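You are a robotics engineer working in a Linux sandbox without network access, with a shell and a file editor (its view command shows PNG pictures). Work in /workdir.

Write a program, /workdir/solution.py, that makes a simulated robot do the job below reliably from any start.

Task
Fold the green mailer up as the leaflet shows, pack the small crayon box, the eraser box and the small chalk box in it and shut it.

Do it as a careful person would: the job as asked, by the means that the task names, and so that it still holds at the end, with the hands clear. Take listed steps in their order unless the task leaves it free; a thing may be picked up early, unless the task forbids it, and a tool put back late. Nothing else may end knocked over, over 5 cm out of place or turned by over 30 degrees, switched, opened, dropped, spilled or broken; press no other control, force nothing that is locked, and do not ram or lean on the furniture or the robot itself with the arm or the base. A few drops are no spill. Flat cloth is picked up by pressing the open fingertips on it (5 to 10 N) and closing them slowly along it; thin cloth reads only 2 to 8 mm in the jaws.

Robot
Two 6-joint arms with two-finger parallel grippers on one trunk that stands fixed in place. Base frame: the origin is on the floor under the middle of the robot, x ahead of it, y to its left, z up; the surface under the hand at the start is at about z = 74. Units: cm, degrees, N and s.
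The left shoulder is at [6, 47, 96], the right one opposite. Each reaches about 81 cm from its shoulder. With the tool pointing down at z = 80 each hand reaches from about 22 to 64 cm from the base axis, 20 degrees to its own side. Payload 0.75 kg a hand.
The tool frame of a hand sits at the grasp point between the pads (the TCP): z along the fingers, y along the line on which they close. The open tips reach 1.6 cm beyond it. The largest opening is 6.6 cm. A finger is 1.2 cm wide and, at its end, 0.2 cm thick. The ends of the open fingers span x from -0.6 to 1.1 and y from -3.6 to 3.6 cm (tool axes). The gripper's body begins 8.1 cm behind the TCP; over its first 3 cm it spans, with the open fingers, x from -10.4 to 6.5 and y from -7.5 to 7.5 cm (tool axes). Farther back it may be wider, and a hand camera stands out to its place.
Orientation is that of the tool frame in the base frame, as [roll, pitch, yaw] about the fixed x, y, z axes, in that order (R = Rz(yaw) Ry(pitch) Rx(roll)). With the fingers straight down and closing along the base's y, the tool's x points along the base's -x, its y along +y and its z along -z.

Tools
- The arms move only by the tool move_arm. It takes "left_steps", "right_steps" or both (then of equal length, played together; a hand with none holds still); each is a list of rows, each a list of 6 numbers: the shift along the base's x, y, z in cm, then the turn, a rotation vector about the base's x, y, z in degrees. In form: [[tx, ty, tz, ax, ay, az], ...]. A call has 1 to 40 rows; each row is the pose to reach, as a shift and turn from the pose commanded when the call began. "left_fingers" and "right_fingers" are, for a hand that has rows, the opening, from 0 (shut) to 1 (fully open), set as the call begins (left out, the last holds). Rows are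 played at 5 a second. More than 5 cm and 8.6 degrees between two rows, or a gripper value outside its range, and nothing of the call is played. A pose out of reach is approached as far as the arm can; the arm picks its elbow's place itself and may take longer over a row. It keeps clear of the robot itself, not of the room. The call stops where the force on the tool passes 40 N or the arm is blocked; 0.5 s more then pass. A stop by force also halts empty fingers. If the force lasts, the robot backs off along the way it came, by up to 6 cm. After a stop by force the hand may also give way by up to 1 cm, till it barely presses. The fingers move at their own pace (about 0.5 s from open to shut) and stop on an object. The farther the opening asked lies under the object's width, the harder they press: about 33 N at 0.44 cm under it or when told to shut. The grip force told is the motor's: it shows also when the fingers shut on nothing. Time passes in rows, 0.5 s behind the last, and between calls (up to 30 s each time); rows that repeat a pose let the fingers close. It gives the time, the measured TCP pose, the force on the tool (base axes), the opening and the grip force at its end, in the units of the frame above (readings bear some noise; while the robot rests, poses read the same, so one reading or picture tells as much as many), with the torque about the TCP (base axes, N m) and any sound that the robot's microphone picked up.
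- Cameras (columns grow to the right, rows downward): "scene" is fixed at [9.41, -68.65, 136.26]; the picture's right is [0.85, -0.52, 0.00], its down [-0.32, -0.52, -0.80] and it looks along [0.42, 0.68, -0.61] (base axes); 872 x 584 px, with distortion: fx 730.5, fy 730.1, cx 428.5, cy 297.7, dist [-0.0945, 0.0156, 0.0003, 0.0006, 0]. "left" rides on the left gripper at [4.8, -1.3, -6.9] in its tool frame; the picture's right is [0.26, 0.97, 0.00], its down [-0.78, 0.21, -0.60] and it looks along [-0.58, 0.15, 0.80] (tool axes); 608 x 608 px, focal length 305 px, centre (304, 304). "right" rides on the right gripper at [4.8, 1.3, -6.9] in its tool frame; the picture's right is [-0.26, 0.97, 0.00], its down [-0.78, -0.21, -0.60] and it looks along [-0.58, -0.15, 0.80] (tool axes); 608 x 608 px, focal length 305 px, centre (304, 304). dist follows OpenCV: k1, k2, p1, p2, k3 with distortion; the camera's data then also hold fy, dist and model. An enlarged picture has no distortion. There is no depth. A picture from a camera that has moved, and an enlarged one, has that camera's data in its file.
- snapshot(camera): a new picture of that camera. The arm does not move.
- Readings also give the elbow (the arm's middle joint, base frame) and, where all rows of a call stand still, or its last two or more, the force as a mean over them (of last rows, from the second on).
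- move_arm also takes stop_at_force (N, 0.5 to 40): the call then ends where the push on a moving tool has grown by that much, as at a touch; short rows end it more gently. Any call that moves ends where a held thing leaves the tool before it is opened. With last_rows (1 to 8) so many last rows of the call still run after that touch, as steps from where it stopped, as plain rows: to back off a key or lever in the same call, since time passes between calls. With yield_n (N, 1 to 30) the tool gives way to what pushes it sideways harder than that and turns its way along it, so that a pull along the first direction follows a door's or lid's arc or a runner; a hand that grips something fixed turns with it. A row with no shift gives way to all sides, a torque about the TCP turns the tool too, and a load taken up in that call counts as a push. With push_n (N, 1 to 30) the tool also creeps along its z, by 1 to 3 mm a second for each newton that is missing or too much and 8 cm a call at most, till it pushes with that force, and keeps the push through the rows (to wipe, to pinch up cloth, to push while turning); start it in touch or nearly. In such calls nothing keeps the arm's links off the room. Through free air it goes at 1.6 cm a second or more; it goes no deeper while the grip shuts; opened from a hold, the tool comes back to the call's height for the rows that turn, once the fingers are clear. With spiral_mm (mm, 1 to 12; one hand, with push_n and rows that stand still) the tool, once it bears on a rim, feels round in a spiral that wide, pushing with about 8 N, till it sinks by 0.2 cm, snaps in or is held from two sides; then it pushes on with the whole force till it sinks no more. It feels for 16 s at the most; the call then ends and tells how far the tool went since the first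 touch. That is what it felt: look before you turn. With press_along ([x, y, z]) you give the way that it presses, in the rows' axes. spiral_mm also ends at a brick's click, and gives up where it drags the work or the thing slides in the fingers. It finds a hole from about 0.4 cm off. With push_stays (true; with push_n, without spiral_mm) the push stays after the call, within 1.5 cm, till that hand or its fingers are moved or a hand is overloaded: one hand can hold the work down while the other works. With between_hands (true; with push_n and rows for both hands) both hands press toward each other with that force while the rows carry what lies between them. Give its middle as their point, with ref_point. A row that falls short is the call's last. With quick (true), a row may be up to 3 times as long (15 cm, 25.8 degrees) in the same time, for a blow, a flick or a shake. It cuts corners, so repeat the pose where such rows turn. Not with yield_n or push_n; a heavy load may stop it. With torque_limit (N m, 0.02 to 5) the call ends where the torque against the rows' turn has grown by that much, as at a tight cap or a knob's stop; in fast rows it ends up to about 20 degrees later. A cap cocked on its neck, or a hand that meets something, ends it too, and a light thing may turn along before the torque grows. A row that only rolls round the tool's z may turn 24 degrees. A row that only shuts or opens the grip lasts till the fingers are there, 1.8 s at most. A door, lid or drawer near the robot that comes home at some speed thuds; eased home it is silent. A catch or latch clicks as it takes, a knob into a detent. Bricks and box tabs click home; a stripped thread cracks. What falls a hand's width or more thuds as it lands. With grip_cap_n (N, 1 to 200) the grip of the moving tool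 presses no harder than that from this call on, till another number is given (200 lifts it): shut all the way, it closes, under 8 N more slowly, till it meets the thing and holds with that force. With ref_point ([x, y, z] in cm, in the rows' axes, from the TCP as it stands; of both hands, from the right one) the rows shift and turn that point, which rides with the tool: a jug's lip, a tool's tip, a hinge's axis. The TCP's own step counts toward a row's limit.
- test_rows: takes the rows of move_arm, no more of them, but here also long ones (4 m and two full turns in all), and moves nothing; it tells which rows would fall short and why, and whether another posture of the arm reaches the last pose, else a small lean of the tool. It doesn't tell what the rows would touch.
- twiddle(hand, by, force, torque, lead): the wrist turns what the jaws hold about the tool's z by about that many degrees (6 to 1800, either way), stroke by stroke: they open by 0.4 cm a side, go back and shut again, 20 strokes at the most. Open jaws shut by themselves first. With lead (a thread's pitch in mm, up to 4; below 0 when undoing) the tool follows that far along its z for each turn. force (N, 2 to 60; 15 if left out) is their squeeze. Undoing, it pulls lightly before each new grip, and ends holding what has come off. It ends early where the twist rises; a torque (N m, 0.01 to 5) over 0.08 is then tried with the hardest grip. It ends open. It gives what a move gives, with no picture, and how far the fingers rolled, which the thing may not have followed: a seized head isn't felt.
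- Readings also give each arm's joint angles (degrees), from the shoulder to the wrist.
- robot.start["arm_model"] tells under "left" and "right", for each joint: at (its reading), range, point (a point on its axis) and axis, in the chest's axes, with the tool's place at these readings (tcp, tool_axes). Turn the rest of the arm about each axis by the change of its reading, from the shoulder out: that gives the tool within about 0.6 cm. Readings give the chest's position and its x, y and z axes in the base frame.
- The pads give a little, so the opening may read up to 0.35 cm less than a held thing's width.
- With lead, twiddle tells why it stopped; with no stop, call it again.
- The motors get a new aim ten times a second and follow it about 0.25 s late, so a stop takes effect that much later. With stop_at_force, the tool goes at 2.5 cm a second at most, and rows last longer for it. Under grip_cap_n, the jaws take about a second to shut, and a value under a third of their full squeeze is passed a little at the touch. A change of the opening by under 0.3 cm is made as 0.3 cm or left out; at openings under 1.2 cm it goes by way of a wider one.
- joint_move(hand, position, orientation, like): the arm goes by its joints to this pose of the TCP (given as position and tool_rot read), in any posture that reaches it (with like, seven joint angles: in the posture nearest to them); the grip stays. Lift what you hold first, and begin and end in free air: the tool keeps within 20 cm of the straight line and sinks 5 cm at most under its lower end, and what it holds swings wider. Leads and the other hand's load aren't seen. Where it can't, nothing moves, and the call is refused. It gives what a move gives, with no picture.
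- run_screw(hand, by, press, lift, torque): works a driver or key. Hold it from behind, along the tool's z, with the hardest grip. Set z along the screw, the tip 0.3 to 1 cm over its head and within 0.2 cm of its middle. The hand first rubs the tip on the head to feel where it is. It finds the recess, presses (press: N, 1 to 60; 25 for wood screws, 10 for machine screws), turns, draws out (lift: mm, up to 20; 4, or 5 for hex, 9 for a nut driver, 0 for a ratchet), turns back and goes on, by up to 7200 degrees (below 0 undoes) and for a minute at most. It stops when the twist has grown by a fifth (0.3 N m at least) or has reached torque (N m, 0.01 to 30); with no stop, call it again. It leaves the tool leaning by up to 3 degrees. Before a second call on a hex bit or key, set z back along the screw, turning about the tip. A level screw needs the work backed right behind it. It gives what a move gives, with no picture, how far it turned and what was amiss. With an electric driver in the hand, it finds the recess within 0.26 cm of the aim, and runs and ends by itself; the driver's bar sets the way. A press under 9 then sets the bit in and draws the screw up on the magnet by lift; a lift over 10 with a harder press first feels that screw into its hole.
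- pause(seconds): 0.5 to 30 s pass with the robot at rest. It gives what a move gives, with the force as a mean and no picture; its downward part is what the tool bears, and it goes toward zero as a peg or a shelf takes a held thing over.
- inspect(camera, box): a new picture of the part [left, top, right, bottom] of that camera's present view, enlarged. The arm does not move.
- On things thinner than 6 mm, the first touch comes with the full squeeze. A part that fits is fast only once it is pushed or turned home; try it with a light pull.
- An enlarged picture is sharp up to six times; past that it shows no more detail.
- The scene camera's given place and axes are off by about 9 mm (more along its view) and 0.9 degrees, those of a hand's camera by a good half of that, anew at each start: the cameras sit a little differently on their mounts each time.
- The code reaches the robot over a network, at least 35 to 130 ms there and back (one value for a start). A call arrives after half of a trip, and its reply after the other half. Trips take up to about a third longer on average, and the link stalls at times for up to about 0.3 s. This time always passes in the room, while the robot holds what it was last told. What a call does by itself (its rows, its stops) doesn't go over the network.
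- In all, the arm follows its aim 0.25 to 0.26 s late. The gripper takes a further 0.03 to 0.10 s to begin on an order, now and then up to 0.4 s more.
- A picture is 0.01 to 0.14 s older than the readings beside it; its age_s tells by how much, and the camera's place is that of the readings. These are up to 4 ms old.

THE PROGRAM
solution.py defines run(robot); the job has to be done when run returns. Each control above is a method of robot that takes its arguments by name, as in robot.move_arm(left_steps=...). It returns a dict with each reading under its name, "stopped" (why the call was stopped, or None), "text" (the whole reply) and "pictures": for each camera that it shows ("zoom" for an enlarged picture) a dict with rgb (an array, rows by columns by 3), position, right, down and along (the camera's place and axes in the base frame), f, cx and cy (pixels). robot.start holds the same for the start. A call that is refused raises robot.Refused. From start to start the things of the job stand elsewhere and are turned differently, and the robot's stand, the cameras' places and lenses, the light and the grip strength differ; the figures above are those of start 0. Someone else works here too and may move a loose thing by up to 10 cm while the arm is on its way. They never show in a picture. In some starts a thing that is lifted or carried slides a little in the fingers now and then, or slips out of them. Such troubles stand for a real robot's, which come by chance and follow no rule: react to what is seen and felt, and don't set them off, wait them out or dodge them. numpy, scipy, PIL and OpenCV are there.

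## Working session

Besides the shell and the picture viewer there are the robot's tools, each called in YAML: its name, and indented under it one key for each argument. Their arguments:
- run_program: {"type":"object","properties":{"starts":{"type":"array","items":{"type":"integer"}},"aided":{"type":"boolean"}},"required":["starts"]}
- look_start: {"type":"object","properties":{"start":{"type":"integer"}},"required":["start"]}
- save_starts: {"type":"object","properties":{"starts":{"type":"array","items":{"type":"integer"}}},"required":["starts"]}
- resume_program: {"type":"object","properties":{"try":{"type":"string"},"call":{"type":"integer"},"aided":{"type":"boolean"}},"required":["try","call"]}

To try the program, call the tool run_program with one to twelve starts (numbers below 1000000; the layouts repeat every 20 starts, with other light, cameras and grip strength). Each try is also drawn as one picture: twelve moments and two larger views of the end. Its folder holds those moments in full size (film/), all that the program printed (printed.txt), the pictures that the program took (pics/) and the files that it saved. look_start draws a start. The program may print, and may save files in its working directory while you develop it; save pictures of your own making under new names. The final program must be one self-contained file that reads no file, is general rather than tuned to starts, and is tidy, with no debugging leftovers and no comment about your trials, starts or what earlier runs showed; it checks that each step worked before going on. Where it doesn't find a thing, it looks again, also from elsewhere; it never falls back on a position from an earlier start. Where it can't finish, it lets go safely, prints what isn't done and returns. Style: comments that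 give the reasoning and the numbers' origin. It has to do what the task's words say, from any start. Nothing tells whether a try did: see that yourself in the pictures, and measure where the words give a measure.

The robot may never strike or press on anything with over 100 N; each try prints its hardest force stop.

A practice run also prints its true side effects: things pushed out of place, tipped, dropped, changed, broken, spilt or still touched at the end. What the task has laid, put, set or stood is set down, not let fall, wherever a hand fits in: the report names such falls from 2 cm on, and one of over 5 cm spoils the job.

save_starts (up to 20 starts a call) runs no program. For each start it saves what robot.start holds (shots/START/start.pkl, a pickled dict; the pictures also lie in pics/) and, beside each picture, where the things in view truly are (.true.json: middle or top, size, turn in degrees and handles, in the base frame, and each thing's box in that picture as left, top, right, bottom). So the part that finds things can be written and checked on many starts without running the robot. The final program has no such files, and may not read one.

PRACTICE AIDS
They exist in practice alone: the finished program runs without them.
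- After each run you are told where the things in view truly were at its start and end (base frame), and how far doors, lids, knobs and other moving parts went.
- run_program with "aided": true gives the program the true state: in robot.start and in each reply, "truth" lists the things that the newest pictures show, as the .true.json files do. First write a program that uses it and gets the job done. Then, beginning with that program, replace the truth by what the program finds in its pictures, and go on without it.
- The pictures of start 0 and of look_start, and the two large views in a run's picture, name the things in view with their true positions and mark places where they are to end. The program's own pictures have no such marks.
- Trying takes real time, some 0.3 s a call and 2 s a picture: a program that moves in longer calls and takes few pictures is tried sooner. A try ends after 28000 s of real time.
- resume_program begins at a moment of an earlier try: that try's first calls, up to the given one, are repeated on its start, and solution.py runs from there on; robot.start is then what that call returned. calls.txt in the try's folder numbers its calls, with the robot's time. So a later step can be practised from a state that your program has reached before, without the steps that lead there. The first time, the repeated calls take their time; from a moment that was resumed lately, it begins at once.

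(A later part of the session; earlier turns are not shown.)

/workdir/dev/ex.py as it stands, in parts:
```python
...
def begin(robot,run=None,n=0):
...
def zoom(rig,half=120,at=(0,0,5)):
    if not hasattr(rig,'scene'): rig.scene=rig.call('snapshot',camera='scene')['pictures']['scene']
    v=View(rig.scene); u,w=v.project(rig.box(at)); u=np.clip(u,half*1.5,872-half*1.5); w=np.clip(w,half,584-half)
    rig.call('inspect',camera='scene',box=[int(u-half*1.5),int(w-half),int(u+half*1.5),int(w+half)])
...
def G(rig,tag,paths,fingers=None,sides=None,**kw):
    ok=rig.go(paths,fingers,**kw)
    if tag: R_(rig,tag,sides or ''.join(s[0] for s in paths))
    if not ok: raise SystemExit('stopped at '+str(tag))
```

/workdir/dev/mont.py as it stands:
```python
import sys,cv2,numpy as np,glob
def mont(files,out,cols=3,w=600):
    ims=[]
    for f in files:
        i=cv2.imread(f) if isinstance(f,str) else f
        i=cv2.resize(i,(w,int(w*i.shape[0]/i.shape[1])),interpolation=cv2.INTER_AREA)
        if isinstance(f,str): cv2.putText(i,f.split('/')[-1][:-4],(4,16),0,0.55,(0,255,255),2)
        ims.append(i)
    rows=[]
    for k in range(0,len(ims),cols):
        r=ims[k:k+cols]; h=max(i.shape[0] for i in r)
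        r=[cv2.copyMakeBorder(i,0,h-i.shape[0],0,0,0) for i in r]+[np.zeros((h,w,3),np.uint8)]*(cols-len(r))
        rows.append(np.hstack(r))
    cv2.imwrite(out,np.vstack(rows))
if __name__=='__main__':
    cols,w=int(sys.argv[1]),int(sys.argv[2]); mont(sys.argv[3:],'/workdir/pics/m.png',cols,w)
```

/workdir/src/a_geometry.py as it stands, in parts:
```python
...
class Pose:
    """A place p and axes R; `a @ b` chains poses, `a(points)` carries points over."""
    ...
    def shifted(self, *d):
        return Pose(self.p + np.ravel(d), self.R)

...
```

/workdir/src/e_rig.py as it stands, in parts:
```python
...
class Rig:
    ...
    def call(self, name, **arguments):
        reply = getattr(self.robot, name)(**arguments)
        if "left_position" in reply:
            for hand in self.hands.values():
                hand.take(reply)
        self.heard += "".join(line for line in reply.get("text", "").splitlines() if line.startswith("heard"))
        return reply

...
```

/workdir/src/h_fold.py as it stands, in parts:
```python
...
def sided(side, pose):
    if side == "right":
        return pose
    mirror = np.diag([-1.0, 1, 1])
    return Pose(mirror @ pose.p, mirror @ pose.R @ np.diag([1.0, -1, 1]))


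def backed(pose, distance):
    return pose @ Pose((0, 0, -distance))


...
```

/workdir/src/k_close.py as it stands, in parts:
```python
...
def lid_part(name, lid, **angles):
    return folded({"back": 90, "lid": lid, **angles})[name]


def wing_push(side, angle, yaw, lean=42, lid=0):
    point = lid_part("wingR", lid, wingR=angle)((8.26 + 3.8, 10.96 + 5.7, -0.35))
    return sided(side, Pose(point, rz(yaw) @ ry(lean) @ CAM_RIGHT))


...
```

resume_program:
  try: "050_start2"
  call: 259
  aided: true

```text
start 2: the program ran to its end; ended at 786 s after 25 calls; force stops 0; side effects: none; picture: runs/052_start2/film.png
truly, at the start (base frame, cm): green mailer middle [34.3, -12.4, 74.1], turned -92.0 degrees; small crayon box middle [48.3, 23.2, 75.2], turned -99.0 degrees; green mailer inside top [34.7, -12.4, 74.3], turned -92.0 degrees; eraser box middle [39.9, 25.0, 75.2], turned -99.0 degrees; small chalk box middle [32.1, 26.8, 75.2], turned -99.0 degrees; green mailer left front ear middle [26.8, -0.9, 74.1], turned to -0.0 degrees (shut 90.0, open 0.0); green mailer front wall middle [26.3, -12.2, 74.1], turned to 0.0 degrees (shut 90.0, open 0.0); green mailer left outer wall middle [34.7, -0.1, 74.1], turned to -0.0 degrees (shut 90.0, open 0.0); green mailer left wall top middle [34.8, 3.1, 74.1], turned to -0.0 degrees (shut 90.0, open 0.0); green mailer left inner wall middle [34.9, 6.2, 74.1], turned to -0.0 degrees (shut 90.0, open 0.0); green mailer left back ear middle [42.6, -1.4, 74.1], turned to 0.0 degrees (shut 90.0, open 0.0); green mailer back wall middle [42.4, -12.6, 74.1], turned to -0.0 degrees (shut 90.0, open 0.0); green mailer right front ear middle [26.1, -23.4, 74.1], turned to -0.0 degrees (shut 90.0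, open 0.0); green mailer right outer wall middle [34.0, -24.6, 74.1], turned to -0.0 degrees (shut 90.0, open 0.0); supply tray middle [39.9, 25.0, 74.5], turned -102.0 degrees; green mailer right wall top middle [33.9, -27.9, 74.1], turned to -0.0 degrees (shut 90.0, open 0.0)
truly, at the end (base frame, cm): green mailer middle [37.6, -13.9, 74.1], turned -89.0 degrees; small crayon box middle [48.3, 23.2, 75.2], turned -99.0 degrees; green mailer inside top [38.0, -13.9, 74.3], turned -89.0 degrees; eraser box middle [39.9, 25.0, 75.2], turned -99.0 degrees; small chalk box middle [32.1, 26.8, 75.2], turned -99.0 degrees; green mailer left lid wing middle [39.9, -4.4, 84.6], turned to 55.3 degrees (shut 90.0, open 0.0); green mailer right lid wing middle [39.9, -22.1, 84.6], turned to 87.5 degrees (shut 90.0, open 0.0); green mailer right wall top middle [37.8, -22.9, 80.0], turned to 79.3 degrees (shut 90.0, open 0.0); green mailer left wall top middle [37.4, -4.9, 79.9], turned to 94.0 degrees (shut 90.0, open 0.0); green mailer tuck flap middle [39.2, -13.8, 91.6], turned to 37.3 degrees (shut 90.0, open 0.0); green mailer left outer wall middle [37.4, -4.5, 77.1], turned to 89.5 degrees (shut 90.0, open 0.0); green mailer right outer wall middle [37.8, -23.2, 77.1], turned to 89.6 degrees (shut 90.0, open 0.0); green mailer right inner wall middle [37.7, -22.5, 77.3], turned to 99.9 degrees (shut 90.0, open 0.0); green mailer left front ear middle [34.5, -4.9, 76.9], turned to 89.4 degrees (shut 90.0, open 0.0); green mailer left inner wall middle [37.4, -5.2, 77.1], turned to 85.3 degrees (shut 90.0, open 0.0); green mailer right front ear middle [34.8, -22.9, 76.9], turned to 89.5 degrees (shut 90.0, open 0.0)
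truly, parts that move: green mailer left front ear turns from 90 (shut) to 0 (open) degrees: -0 at the start, -0 to 89.4 on the way, 89.4 at the end; green mailer front wall turns from 90 (shut) to 0 (open) degrees: 0 at the start, 0 to 89.6 on the way, 89.6 at the end; green mailer left outer wall turns from 90 (shut) to 0 (open) degrees: -0 at the start, -0 to 89.5 on the way, 89.5 at the end; green mailer left wall top turns from 90 (shut) to 0 (open) degrees: -0 at the start, -0 to 94.1 on the way, 94 at the end; green mailer left inner wall turns from 90 (shut) to 0 (open) degrees: -0 at the start, -0 to 85.3 on the way, 85.3 at the end; green mailer left back ear turns from 90 (shut) to 0 (open) degrees: 0 at the start, 0 to 89.5 on the way, 89.5 at the end; green mailer back wall turns from 90 (shut) to 0 (open) degrees: -0 at the start, -0 to 91.3 on the way, 91.3 at the end; green mailer right front ear turns from 90 (shut) to 0 (open) degrees: -0 at the start, -0 to 89.5 on the way, 89.5 at the end
```

```bash
cd /workdir; dev/lg 260 | sed -E 's/ (ear|outer|top|inner)[A-Z]+=[0-9]+//g'; d=$(ls -d runs/[0-9]*|tail -1); python3 dev/mont.py 2 600 $(ls $d/pics/*zoom.png | tail -4)
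```

```text
052_start2
[261] carried r e[-0.2 0.2 0.3] t1 F[-1. 4. 0.] w0.22 g33 (34.5, -13.5, 74.2, -89.0, 0) front=89 back=90 lid=2
[264] pushed l e[-2.4 3. -0.4] t4 F[-18. -2. 4.] w0.0 g26 | r e[1.6 1.2 0.3] t2 F[10. 1. 3.] w0.22 g34 (35.5, -15.0, 74.4, -92.0, 3) lid=4 wingL=91
[266] back l e[0. 0. 0.] t0 F[4. 3. -2.] w0.0 g26 | r e[0.4 0.4 0.3] t1 F[0. 0. 1.] w0.22 g33 (34.6, -14.1, 74.2, -89.0, 0) front=89 back=90 lid=2 wingL=55
[267] pre l e[0. 0. 0.] t0 F[-2. -3. 1.] w4.0 g0 (34.6, -14.1, 74.2, -90.0, 0) front=90 back=90 lid=2 wingL=55
[268] look 355 558 moved [0.16 0.34] -0.38 to [35.05 -14.16] -89.78 {'lid': (2, np.float64(0.4)), 'tuck': (0, np.float64(1.1)), 'wingL': (93, np.float64(8.0))}
[269] in l e[0. 0. 0.] t0 F[-3. -3. 2.] w4.0 g0 (34.6, -14.1, 74.2, -90.0, 0) front=90 back=90 lid=2 wingL=55
[270] shut l e[0.1 -0.2 -0.] t0 F[-5. -5. 2.] w0.18 g33 (34.8, -14.0, 74.2, -91.0, 0) front=90 back=90 lid=2 tuck=-3 wingL=55 wingR=-2
[271] press l e[0.1 -0.2 0.4] t0 F[-6. -3. 5.] w0.18 g33 (34.8, -14.0, 74.2, -91.0, 0) front=90 back=90 lid=2 tuck=-3 wingL=55 wingR=-2
[272] left lid l e[-0. 0.2 0.4] t1 F[-3. -2. 4.] w0.18 g33 | r e[0. 0. 0.] t0 F[-0. -1. -3.] w4.01 g0 (34.9, -14.0, 74.2, -90.0, 0) wingL=55
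[276] pushed l e[-0.1 0.4 0.4] t1 F[-1. -1. 3.] w0.18 g33 | r e[-0.1 -0.1 -0.1] t1 F[3. -3. 0.] w0.0 g25 (35.1, -14.0, 74.2, -89.0, 1) front=90 back=90 wingL=55 wingR=150
[278] back l e[-0.1 0.5 0.4] t1 F[-0. 0. 4.] w0.18 g33 | r e[0. 0. 0.] t0 F[-0. -1. -3.] w0.0 g25 (35.0, -14.0, 74.2, -90.0, 1) wingL=55 wingR=88
[280] roll l e[0.4 -0.1 0.2] t1 F[-3. -2. 3.] w0.18 g33 (38.8, -14.5, 74.4, -90.0, 3) front=90 lid=19 tuck=68 wingL=55 wingR=88
[282] unroll l e[0.1 0.2 0.1] t0 F[0. 0. -1.] w0.18 g33 (37.8, -14.1, 74.4, -90.0, 3) back=91 lid=10 tuck=40 wingL=55 wingR=88
[283] off l e[0. 0. 0.] t0 F[4. 2. -2.] w1.98 g0 (37.6, -13.9, 74.1, -89.0, 0) tuck=37 wingL=55 wingR=88
[284] end l e[0. 0. 0.] t0 F[4. 2. -2.] w1.98 g0 | r e[0. 0.3 0.3] t0 F[-0. -0. -2.] w0.0 g25 (37.6, -13.9, 74.1, -89.0, 0) tuck=37 wingL=55 wingR=88
```

View /workdir/pics/m.png

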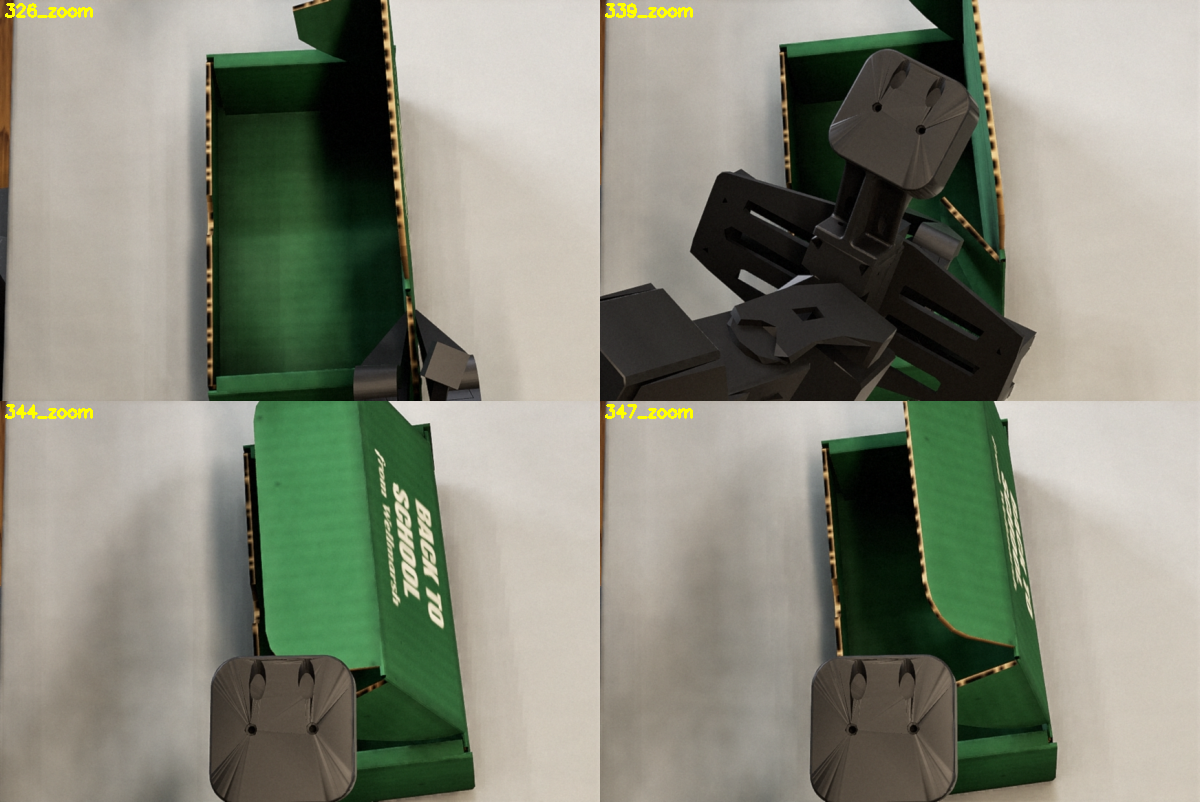

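```bash
cd /workdir; ls runs/052_start2/film; grep -n '' runs/052_start2/calls.txt | sed -n '258,272p' | cut -c1-200; grep -A18 '^--- 26[234]' runs/052_start2/texts.txt | grep -E '^---|left_(joint|pos|force)|reach|clear' | cut -c1-200
```

```text
00_703s.png
01_703s.png
02_740s.png
03_740s.png
04_740s.png
05_740s.png
06_780s.png
07_780s.png
08_780s.png
09_780s.png
10_786s.png
11_786s.png
258:258 703.1 s move_arm
259:259 703.2 s inspect
260:260 705.5 s move_arm
261:261 707.0 s move_arm
262:262 713.0 s move_arm
263:263 721.6 s move_arm
264:264 723.9 s move_arm
265:265 724.0 s inspect
266:266 728.8 s move_arm
267:267 736.8 s move_arm
268:268 737.0 s snapshot
269:269 738.9 s move_arm
270:270 740.3 s move_arm
271:271 741.3 s move_arm
272:272 743.5 s move_arm
--- 262 move_arm {'left_fingers': 0.0}
left_position: [41.58, -1.43, 87.09]
left_force: [-3.2, 3.2, 0.2]
left_joint angles: [42.0, 46.7, 0.0, 62.8, 43.5, 61.8, -81.1]
--- 263 move_arm {}
left_position: [40.02, -5.78, 86.65]
left_force: [-2.2, 18.7, 2.8]
left_joint angles: [59.1, 39.0, 0.0, 77.6, -14.4, 25.3, 23.3]
--- 264 move_arm {}
left_position: [40.0, -5.82, 86.65]
left_force: [-1.5, 17.0, 3.7]
left_joint angles: [59.2, 39.0, 0.0, 77.6, -14.4, 25.4, 23.3]
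```

View /workdir/runs/052_start2/film.png

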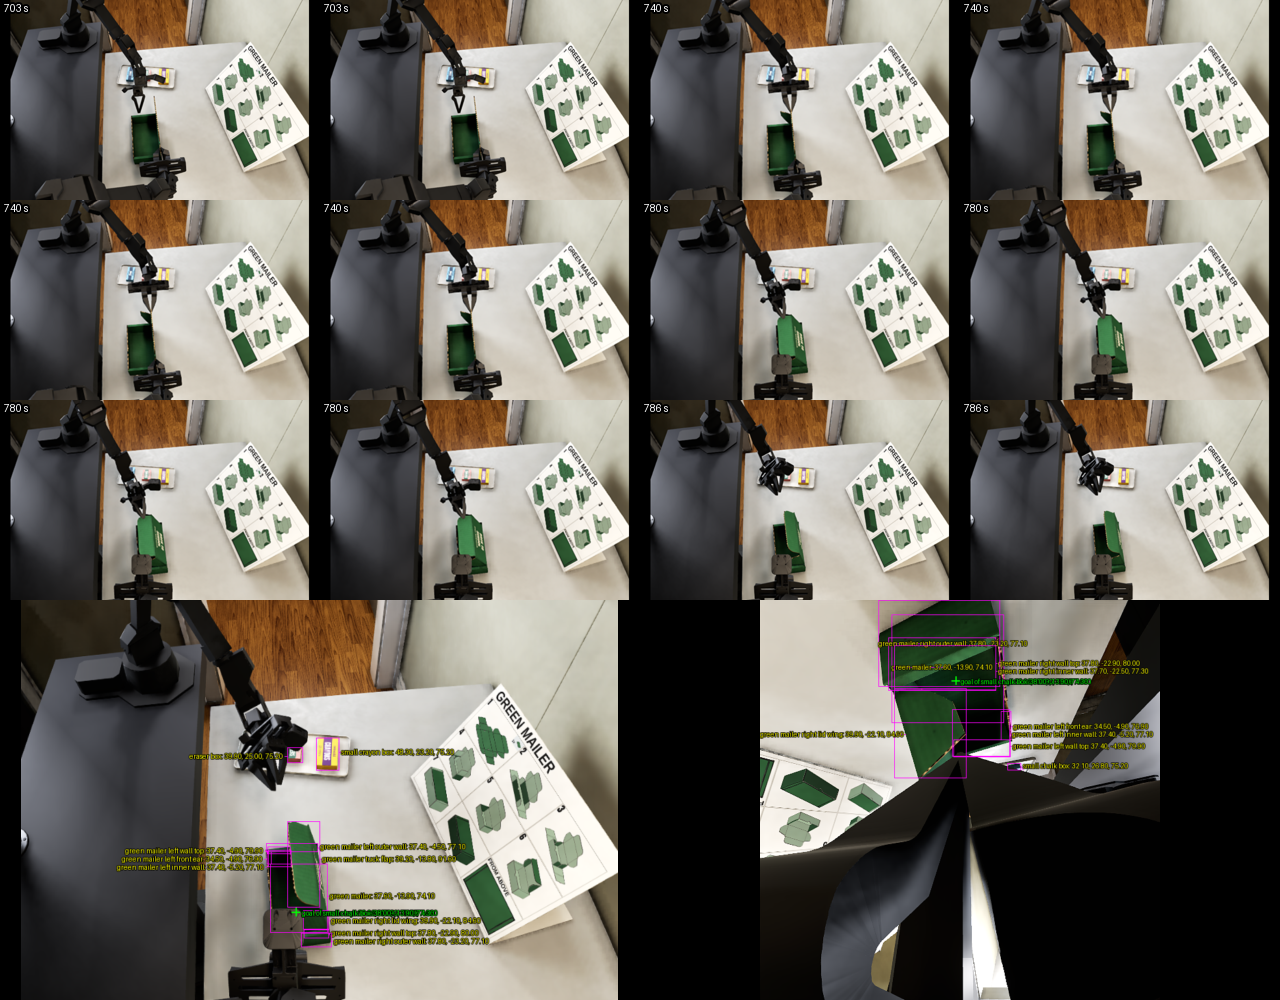

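```bash
cd /workdir; cat > solution.py <<'E'
import sys; sys.path.insert(0,'/workdir/dev')
from ex import *
def run(robot):
    rig=begin(robot,'052',262)
    s='left'
    rig.call('snapshot',camera='scene')
    for a, yaw in ((0, 18), (22,13), (45, 8), (68,0), (90, -8), (108,-15),(125, -22)):
        G(rig,f'a{a}',{s:wing_push(s,a,yaw)},step=1.5,sides='lr')
        if a in (45,90,108): zoom(rig,70,(-10,3,12))
E
```

```text
(no output)
```

resume_program:
  try: "052_start2"
  call: 262
  aided: true

```text
start 2: the program ran to its end; ended at 724 s after 11 calls; force stops 0; side effects: kit mailer lid is still touched; kit mailer right dust is still touched; kit mailer left dust is still touched; picture: runs/053_start2/film.png
truly, at the start (base frame, cm): green mailer middle [34.3, -12.4, 74.1], turned -92.0 degrees; small crayon box middle [48.3, 23.2, 75.2], turned -99.0 degrees; green mailer inside top [34.7, -12.4, 74.3], turned -92.0 degrees; eraser box middle [39.9, 25.0, 75.2], turned -99.0 degrees; small chalk box middle [32.1, 26.8, 75.2], turned -99.0 degrees; green mailer left front ear middle [26.8, -0.9, 74.1], turned to -0.0 degrees (shut 90.0, open 0.0); green mailer front wall middle [26.3, -12.2, 74.1], turned to 0.0 degrees (shut 90.0, open 0.0); green mailer left outer wall middle [34.7, -0.1, 74.1], turned to -0.0 degrees (shut 90.0, open 0.0); green mailer left wall top middle [34.8, 3.1, 74.1], turned to -0.0 degrees (shut 90.0, open 0.0); green mailer left inner wall middle [34.9, 6.2, 74.1], turned to -0.0 degrees (shut 90.0, open 0.0); green mailer left back ear middle [42.6, -1.4, 74.1], turned to 0.0 degrees (shut 90.0, open 0.0); green mailer back wall middle [42.4, -12.6, 74.1], turned to -0.0 degrees (shut 90.0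, open 0.0); green mailer right front ear middle [26.1, -23.4, 74.1], turned to -0.0 degrees (shut 90.0, open 0.0); green mailer right outer wall middle [34.0, -24.6, 74.1], turned to -0.0 degrees (shut 90.0, open 0.0); supply tray middle [39.9, 25.0, 74.5], turned -102.0 degrees; green mailer right wall top middle [33.9, -27.9, 74.1], turned to -0.0 degrees (shut 90.0, open 0.0)
truly, at the end (base frame, cm): green mailer middle [34.3, -14.7, 74.2], turned -87.0 degrees; small crayon box middle [48.3, 23.2, 75.2], turned -99.0 degrees; green mailer inside top [34.7, -14.7, 74.4], turned -87.0 degrees; eraser box middle [39.9, 25.0, 75.2], turned -99.0 degrees; small chalk box middle [32.1, 26.8, 75.2], turned -99.0 degrees; green mailer right lid wing middle [39.8, -24.7, 85.0], turned to 3.8 degrees (shut 90.0, open 0.0); green mailer left lid wing middle [36.9, -5.6, 84.9], turned to 67.4 degrees (shut 90.0, open 0.0); green mailer right wall top middle [34.9, -23.7, 80.1], turned to 79.3 degrees (shut 90.0, open 0.0); green mailer right back ear middle [37.7, -23.6, 76.9], turned to 89.5 degrees (shut 90.0, open 0.0); green mailer right inner wall middle [34.8, -23.4, 77.3], turned to 99.8 degrees (shut 90.0, open 0.0); green mailer left wall top middle [33.9, -5.7, 80.0], turned to 94.1 degrees (shut 90.0, open 0.0); green mailer right outer wall middle [34.8, -24.1, 77.2], turned to 89.6 degrees (shut 90.0, open 0.0); green mailer lid middle [39.3, -14.4, 84.9], turned to 2.0 degrees (shut 90.0, open 0.0); green mailer left back ear middle [36.7, -5.6, 76.9], turned to 89.4 degrees (shut 90.0, open 0.0); green mailer right front ear middle [31.9, -23.9, 77.1], turned to 89.4 degrees (shut 90.0, open 0.0); green mailer left outer wall middle [33.8, -5.4, 77.2],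 turned to 89.5 degrees (shut 90.0, open 0.0)
truly, parts that move: green mailer left front ear turns from 90 (shut) to 0 (open) degrees: -0 at the start, -0 to 89.4 on the way, 89.4 at the end; green mailer front wall turns from 90 (shut) to 0 (open) degrees: 0 at the start, 0 to 89.4 on the way, 89.4 at the end; green mailer left outer wall turns from 90 (shut) to 0 (open) degrees: -0 at the start, -0 to 89.5 on the way, 89.5 at the end; green mailer left wall top turns from 90 (shut) to 0 (open) degrees: -0 at the start, -0 to 94.1 on the way, 94.1 at the end; green mailer left inner wall turns from 90 (shut) to 0 (open) degrees: -0 at the start, -0 to 85.2 on the way, 85.2 at the end; green mailer left back ear turns from 90 (shut) to 0 (open) degrees: 0 at the start, 0 to 89.4 on the way, 89.4 at the end; green mailer back wall turns from 90 (shut) to 0 (open) degrees: -0 at the start, -0 to 90.4 on the way, 90.4 at the end; green mailer right front ear turns from 90 (shut) to 0 (open) degrees: -0 at the start, -0 to 89.4 on the way, 89.4 at the end
```

```bash
cd /workdir; dev/lg 260 | sed -E 's/ (ear|outer|top|inner)[A-Z]+=[0-9]+//g'; d=$(ls -d runs/[0-9]*|tail -1); python3 dev/mont.py 3 520 $(ls $d/pics/*zoom.png | tail -3)
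```

```text
053_start2
[264] a0 l e[-0. 0. -0.] t0 F[5. 6. -2.] w0.0 g26 | r e[-0.1 0.1 0.3] t1 F[-1. 3. -0.] w0.22 g33 (34.4, -13.6, 74.1, -89.0, 0) back=90 lid=2 wingL=2
[265] a22 l e[-0.3 0.4 -0.] t0 F[5. 5. -2.] w0.0 g26 | r e[-0.1 0.1 0.3] t1 F[-1. 1. 0.] w0.22 g33 (34.2, -13.8, 74.1, -88.0, 0) back=90 lid=2 wingL=8 wingR=2
[266] a45 l e[-0.9 1. -0.] t1 F[1. 6. -1.] w0.0 g26 | r e[-0.1 0.1 0.3] t1 F[-0. 3. 1.] w0.22 g33 (34.0, -13.9, 74.2, -87.0, 0) back=90 lid=2 wingL=14 wingR=2
[268] a68 l e[-0.6 1. 0.1] t1 F[1. 5. -2.] w0.0 g26 | r e[0. 0.1 0.3] t1 F[1. 1. 1.] w0.23 g33 (33.9, -14.0, 74.2, -86.0, 0) back=90 lid=2 wingL=37 wingR=3
[269] a90 l e[-1.1 1.4 -0.] t1 F[-0. 6. 0.] w0.0 g26 | r e[0.1 0. 0.3] t1 F[3. 1. 1.] w0.23 g33 (33.8, -14.2, 74.2, -86.0, 0) back=90 lid=2 wingL=47 wingR=4
[271] a108 l e[-1.5 2. -0.2] t2 F[-11. -1. 2.] w0.0 g26 | r e[0.3 0.2 0.3] t1 F[4. 0. 1.] w0.23 g34 (33.9, -14.4, 74.2, -85.0, 0) lid=2 wingL=56 wingR=4
[273] a125 l e[-1.9 2.4 -0.3] t2 F[-15. -2. 3.] w0.0 g26 | r e[0.7 0.5 0.3] t1 F[7. 0. 2.] w0.23 g34 (34.3, -14.7, 74.2, -87.0, 1) lid=2 wingL=67 wingR=4
```

View /workdir/pics/m.png

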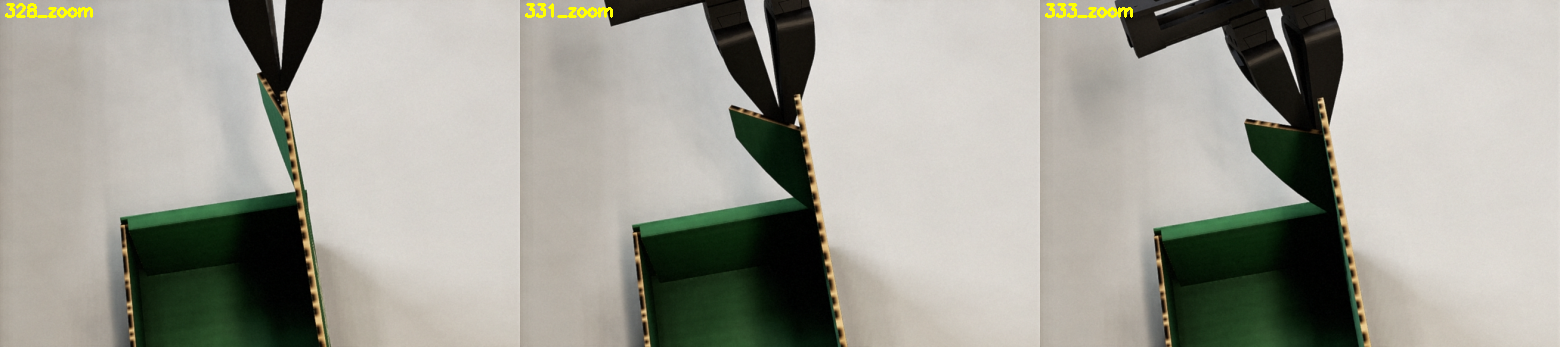

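```bash
cd /workdir; cat > solution.py <<'E'
import sys; sys.path.insert(0,'/workdir/dev')
from ex import *
def wp(side, angle, yaw, lean, d):
    point = lid_part("wingR", 0, wingR=angle)((8.26 + d, 10.96 + 5.9, -0.3))
    return sided(side, Pose(point, rz(yaw) @ ry(lean) @ CAM_RIGHT))
def run(robot):
    rig=begin(robot,'052',262)
    s='left'
    rig.call('snapshot',camera='scene')
    G(rig,'pre',{s:wp(s,-20,35,50,3.9)},free=True)
    lag=np.zeros(3)
    for a, yaw,lean,d in ((20, 30,50,4.0), (50,15,48,4.2), (80, 0,45,4.3), (110,-15,42,4.2), (135, -28,42,4.0),(155,-35,42,3.8),(155,-35,42,3.8)):
        G(rig,f'a{a}',{s:wp(s,a,yaw,lean,d).shifted(lag)},step=1.5,sides='lr')
        lag=rig.box.R.T@(rig.hands[s].aim.p-rig.hands[s].tip.p)
    G(rig,'hold',{s:rig.at(s)},rest=20)
    G(rig,'back',{s:[wp(s,125,-22,42,4),wp(s,90,-8,42,4),wp(s,75,-5,42,4),backed(wp(s,75,-5,42,4),8)]},step=1.5,free=True)
E
```

```text
(no output)
```

resume_program:
  try: "052_start2"
  call: 262
  aided: true

```text
start 2: the program crashed; ended at 728 s after 9 calls; force stops 0; side effects: kit mailer lid is still touched; kit mailer right dust is still touched; kit mailer left dust is still touched; kit mailer does not stay where it was left; picture: runs/054_start2/film.png
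truly, at the start (base frame, cm): green mailer middle [34.3, -12.4, 74.1], turned -92.0 degrees; small crayon box middle [48.3, 23.2, 75.2], turned -99.0 degrees; green mailer inside top [34.7, -12.4, 74.3], turned -92.0 degrees; eraser box middle [39.9, 25.0, 75.2], turned -99.0 degrees; small chalk box middle [32.1, 26.8, 75.2], turned -99.0 degrees; green mailer left front ear middle [26.8, -0.9, 74.1], turned to -0.0 degrees (shut 90.0, open 0.0); green mailer front wall middle [26.3, -12.2, 74.1], turned to 0.0 degrees (shut 90.0, open 0.0); green mailer left outer wall middle [34.7, -0.1, 74.1], turned to -0.0 degrees (shut 90.0, open 0.0); green mailer left wall top middle [34.8, 3.1, 74.1], turned to -0.0 degrees (shut 90.0, open 0.0); green mailer left inner wall middle [34.9, 6.2, 74.1], turned to -0.0 degrees (shut 90.0, open 0.0); green mailer left back ear middle [42.6, -1.4, 74.1], turned to 0.0 degrees (shut 90.0, open 0.0); green mailer back wall middle [42.4, -12.6, 74.1], turned to -0.0 degrees (shut 90.0, open 0.0); green mailer right front ear middle [26.1, -23.4, 74.1], turned to -0.0 degrees (shut 90.0, open 0.0); green mailer right outer wall middle [34.0, -24.6, 74.1], turned to -0.0 degrees (shut 90.0, open 0.0); supply tray middle [39.9, 25.0, 74.5], turned -102.0 degrees; green mailer right wall top middle [33.9, -27.9, 74.1], turned to -0.0 degrees (shut 90.0, open 0.0)
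truly, at the end (base frame, cm): green mailer middle [35.7, -16.1, 74.5], turned -90.0 degrees; small crayon box middle [48.3, 23.2, 75.2], turned -99.0 degrees; green mailer inside top [36.1, -16.1, 74.6], turned -90.0 degrees; eraser box middle [39.9, 25.0, 75.2], turned -99.0 degrees; small chalk box middle [32.1, 26.8, 75.2], turned -99.0 degrees; green mailer right lid wing middle [40.8, -26.5, 84.9], turned to 2.8 degrees (shut 90.0, open 0.0); green mailer left lid wing middle [38.7, -7.7, 85.1], turned to 81.1 degrees (shut 90.0, open 0.0); green mailer right wall top middle [36.0, -25.2, 80.2], turned to 79.3 degrees (shut 90.0, open 0.0); green mailer right back ear middle [38.7, -25.1, 77.0], turned to 89.5 degrees (shut 90.0, open 0.0); green mailer right inner wall middle [35.9, -24.8, 77.5], turned to 99.8 degrees (shut 90.0, open 0.0); green mailer right outer wall middle [35.9, -25.5, 77.3], turned to 89.6 degrees (shut 90.0, open 0.0); green mailer left wall top middle [35.9, -7.2, 80.4], turned to 94.1 degrees (shut 90.0, open 0.0); green mailer lid middle [40.9, -16.2, 85.0], turned to 4.0 degrees (shut 90.0, open 0.0); green mailer right front ear middle [32.9, -25.2, 77.3], turned to 89.4 degrees (shut 90.0, open 0.0); green mailer left outer wall middle [35.8, -6.8, 77.5], turned to 89.5 degrees (shut 90.0, open 0.0); green mailer left inner wall middle [35.8, -7.5, 77.5], turned to 85.2 degrees (shut 90.0, open 0.0)
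truly, parts that move: green mailer left front ear turns from 90 (shut) to 0 (open) degrees: -0 at the start, -0 to 89.4 on the way, 89.4 at the end; green mailer front wall turns from 90 (shut) to 0 (open) degrees: 0 at the start, 0 to 89.4 on the way, 89.4 at the end; green mailer left outer wall turns from 90 (shut) to 0 (open) degrees: -0 at the start, -0 to 89.5 on the way, 89.5 at the end; green mailer left wall top turns from 90 (shut) to 0 (open) degrees: -0 at the start, -0 to 94.1 on the way, 94.1 at the end; green mailer left inner wall turns from 90 (shut) to 0 (open) degrees: -0 at the start, -0 to 85.2 on the way, 85.2 at the end; green mailer left back ear turns from 90 (shut) to 0 (open) degrees: 0 at the start, 0 to 89.4 on the way, 89.4 at the end; green mailer back wall turns from 90 (shut) to 0 (open) degrees: -0 at the start, -0 to 90.5 on the way, 90.5 at the end; green mailer right front ear turns from 90 (shut) to 0 (open) degrees: -0 at the start, -0 to 89.4 on the way, 89.4 at the end
stopped at a155
```

```bash
cd /workdir; dev/lg 260 | sed -E 's/ (ear|outer|top|inner)[A-Z]+=[0-9]+//g'
```

```text
054_start2
[264] pre l e[0. 0. 0.] t0 F[-5. -6. 0.] w0.0 g26 (34.4, -13.6, 74.1, -90.0, 0) back=90 lid=2
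[265] a20 l e[-0.2 0.3 -0.] t0 F[5. 7. -1.] w0.0 g25 | r e[-0.1 0.1 0.3] t1 F[-1. 1. 0.] w0.22 g33 (34.3, -13.8, 74.1, -88.0, 0) back=90 lid=2 wingL=7
[266] a50 l e[-0.6 1.1 -0.] t1 F[2. 7. -3.] w0.0 g26 | r e[-0.1 0. 0.3] t1 F[-0. 2. 1.] w0.23 g33 (33.7, -14.0, 74.1, -85.0, 0) back=90 lid=2 wingL=15 wingR=4
[267] a80 l e[-1.1 1.8 0.1] t2 F[-1. 6. -1.] w0.0 g26 | r e[-0. -0.1 0.3] t1 F[3. -0. 2.] w0.31 g33 (33.1, -14.5, 74.2, -81.0, 0) back=90 lid=2 wingL=30 wingR=9
[268] a110 l e[-1.5 2.1 -0.2] t2 F[-15. -1. 3.] w0.0 g26 | r e[0.6 0.3 0.3] t1 F[7. -0. 4.] w0.47 g34 (32.7, -15.9, 74.3, -75.0, 1) back=90 lid=2 wingL=52 wingR=11
[269] a135 l e[-2.6 3.3 -0.5] t4 F[-24. -3. 5.] w0.0 g26 | r e[1.8 1.3 0.3] t2 F[14. 0. 5.] w0.43 g33 (33.8, -16.7, 74.4, -79.0, 3) back=90 lid=3 wingL=73 wingR=8
[270] a155 l e[-4.1 5.7 -0.6] t6 F[-26. -1. 6.] w0.0 g25 | r e[2.3 1.6 0.3] t3 F[17. 1. 6.] w0.29 g33 (35.1, -16.2, 74.5, -86.0, 3) lid=4 wingL=91 wingR=5
[271] STOPPED stopped in row 4 (left hand): the arm was blocked; the commanded pose is now the measured one
[271] a155 l e[0. 0. 0.] t0 F[2. 2. 1.] w0.0 g25 | r e[0. 0. 0.] t0 F[2. -1. 2.] w0.23 g33 (35.7, -16.1, 74.5, -90.0, 3) lid=4 wingL=82 wingR=3
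```

```bash
cd /workdir; ls src dev; wc -l src/*.py dev/*.py; cat solution.py
```

```text
dev:
__pycache__
cal1.py
cal2.py
cal_005_start17.pkl
cal_005_start2.pkl
col.py
dv.py
ex.py
fing.py
fing2.py
fit.py
kin.py
lag.py
lay.py
lg
lib0.py
model.py
mont.py
py
rect.py
rect2.py
shape.py
t_find.py
top.py
top2.py
vw.py

src:
__pycache__
a_geometry.py
b_mailer.py
c_vision.py
d_hands.py
e_rig.py
f_survey.py
g_work.py
h_fold.py
i_sides.py
k_close.py
  138 src/a_geometry.py
  100 src/b_mailer.py
  227 src/c_vision.py
  132 src/d_hands.py
   84 src/e_rig.py
   67 src/f_survey.py
   48 src/g_work.py
   67 src/h_fold.py
   99 src/i_sides.py
   41 src/k_close.py
   19 dev/cal1.py
   33 dev/cal2.py
   11 dev/col.py
   41 dev/dv.py
   44 dev/ex.py
   36 dev/fing.py
   21 dev/fing2.py
   60 dev/fit.py
   31 dev/kin.py
   23 dev/lag.py
   20 dev/lay.py
   40 dev/lib0.py
   77 dev/model.py
   16 dev/mont.py
   22 dev/rect.py
   36 dev/rect2.py
   78 dev/shape.py
   13 dev/t_find.py
   14 dev/top.py
   27 dev/top2.py
   16 dev/vw.py
 1681 total
import sys; sys.path.insert(0,'/workdir/dev')
from ex import *
def wp(side, angle, yaw, lean, d):
    point = lid_part("wingR", 0, wingR=angle)((8.26 + d, 10.96 + 5.9, -0.3))
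    return sided(side, Pose(point, rz(yaw) @ ry(lean) @ CAM_RIGHT))
def run(robot):
    rig=begin(robot,'052',262)
    s='left'
    rig.call('snapshot',camera='scene')
    G(rig,'pre',{s:wp(s,-20,35,50,3.9)},free=True)
    lag=np.zeros(3)
    for a, yaw,lean,d in ((20, 30,50,4.0), (50,15,48,4.2), (80, 0,45,4.3), (110,-15,42,4.2), (135, -28,42,4.0),(155,-35,42,3.8),(155,-35,42,3.8)):
        G(rig,f'a{a}',{s:wp(s,a,yaw,lean,d).shifted(lag)},step=1.5,sides='lr')
        lag=rig.box.R.T@(rig.hands[s].aim.p-rig.hands[s].tip.p)
    G(rig,'hold',{s:rig.at(s)},rest=20)
    G(rig,'back',{s:[wp(s,125,-22,42,4),wp(s,90,-8,42,4),wp(s,75,-5,42,4),backed(wp(s,75,-5,42,4),8)]},step=1.5,free=True)
```

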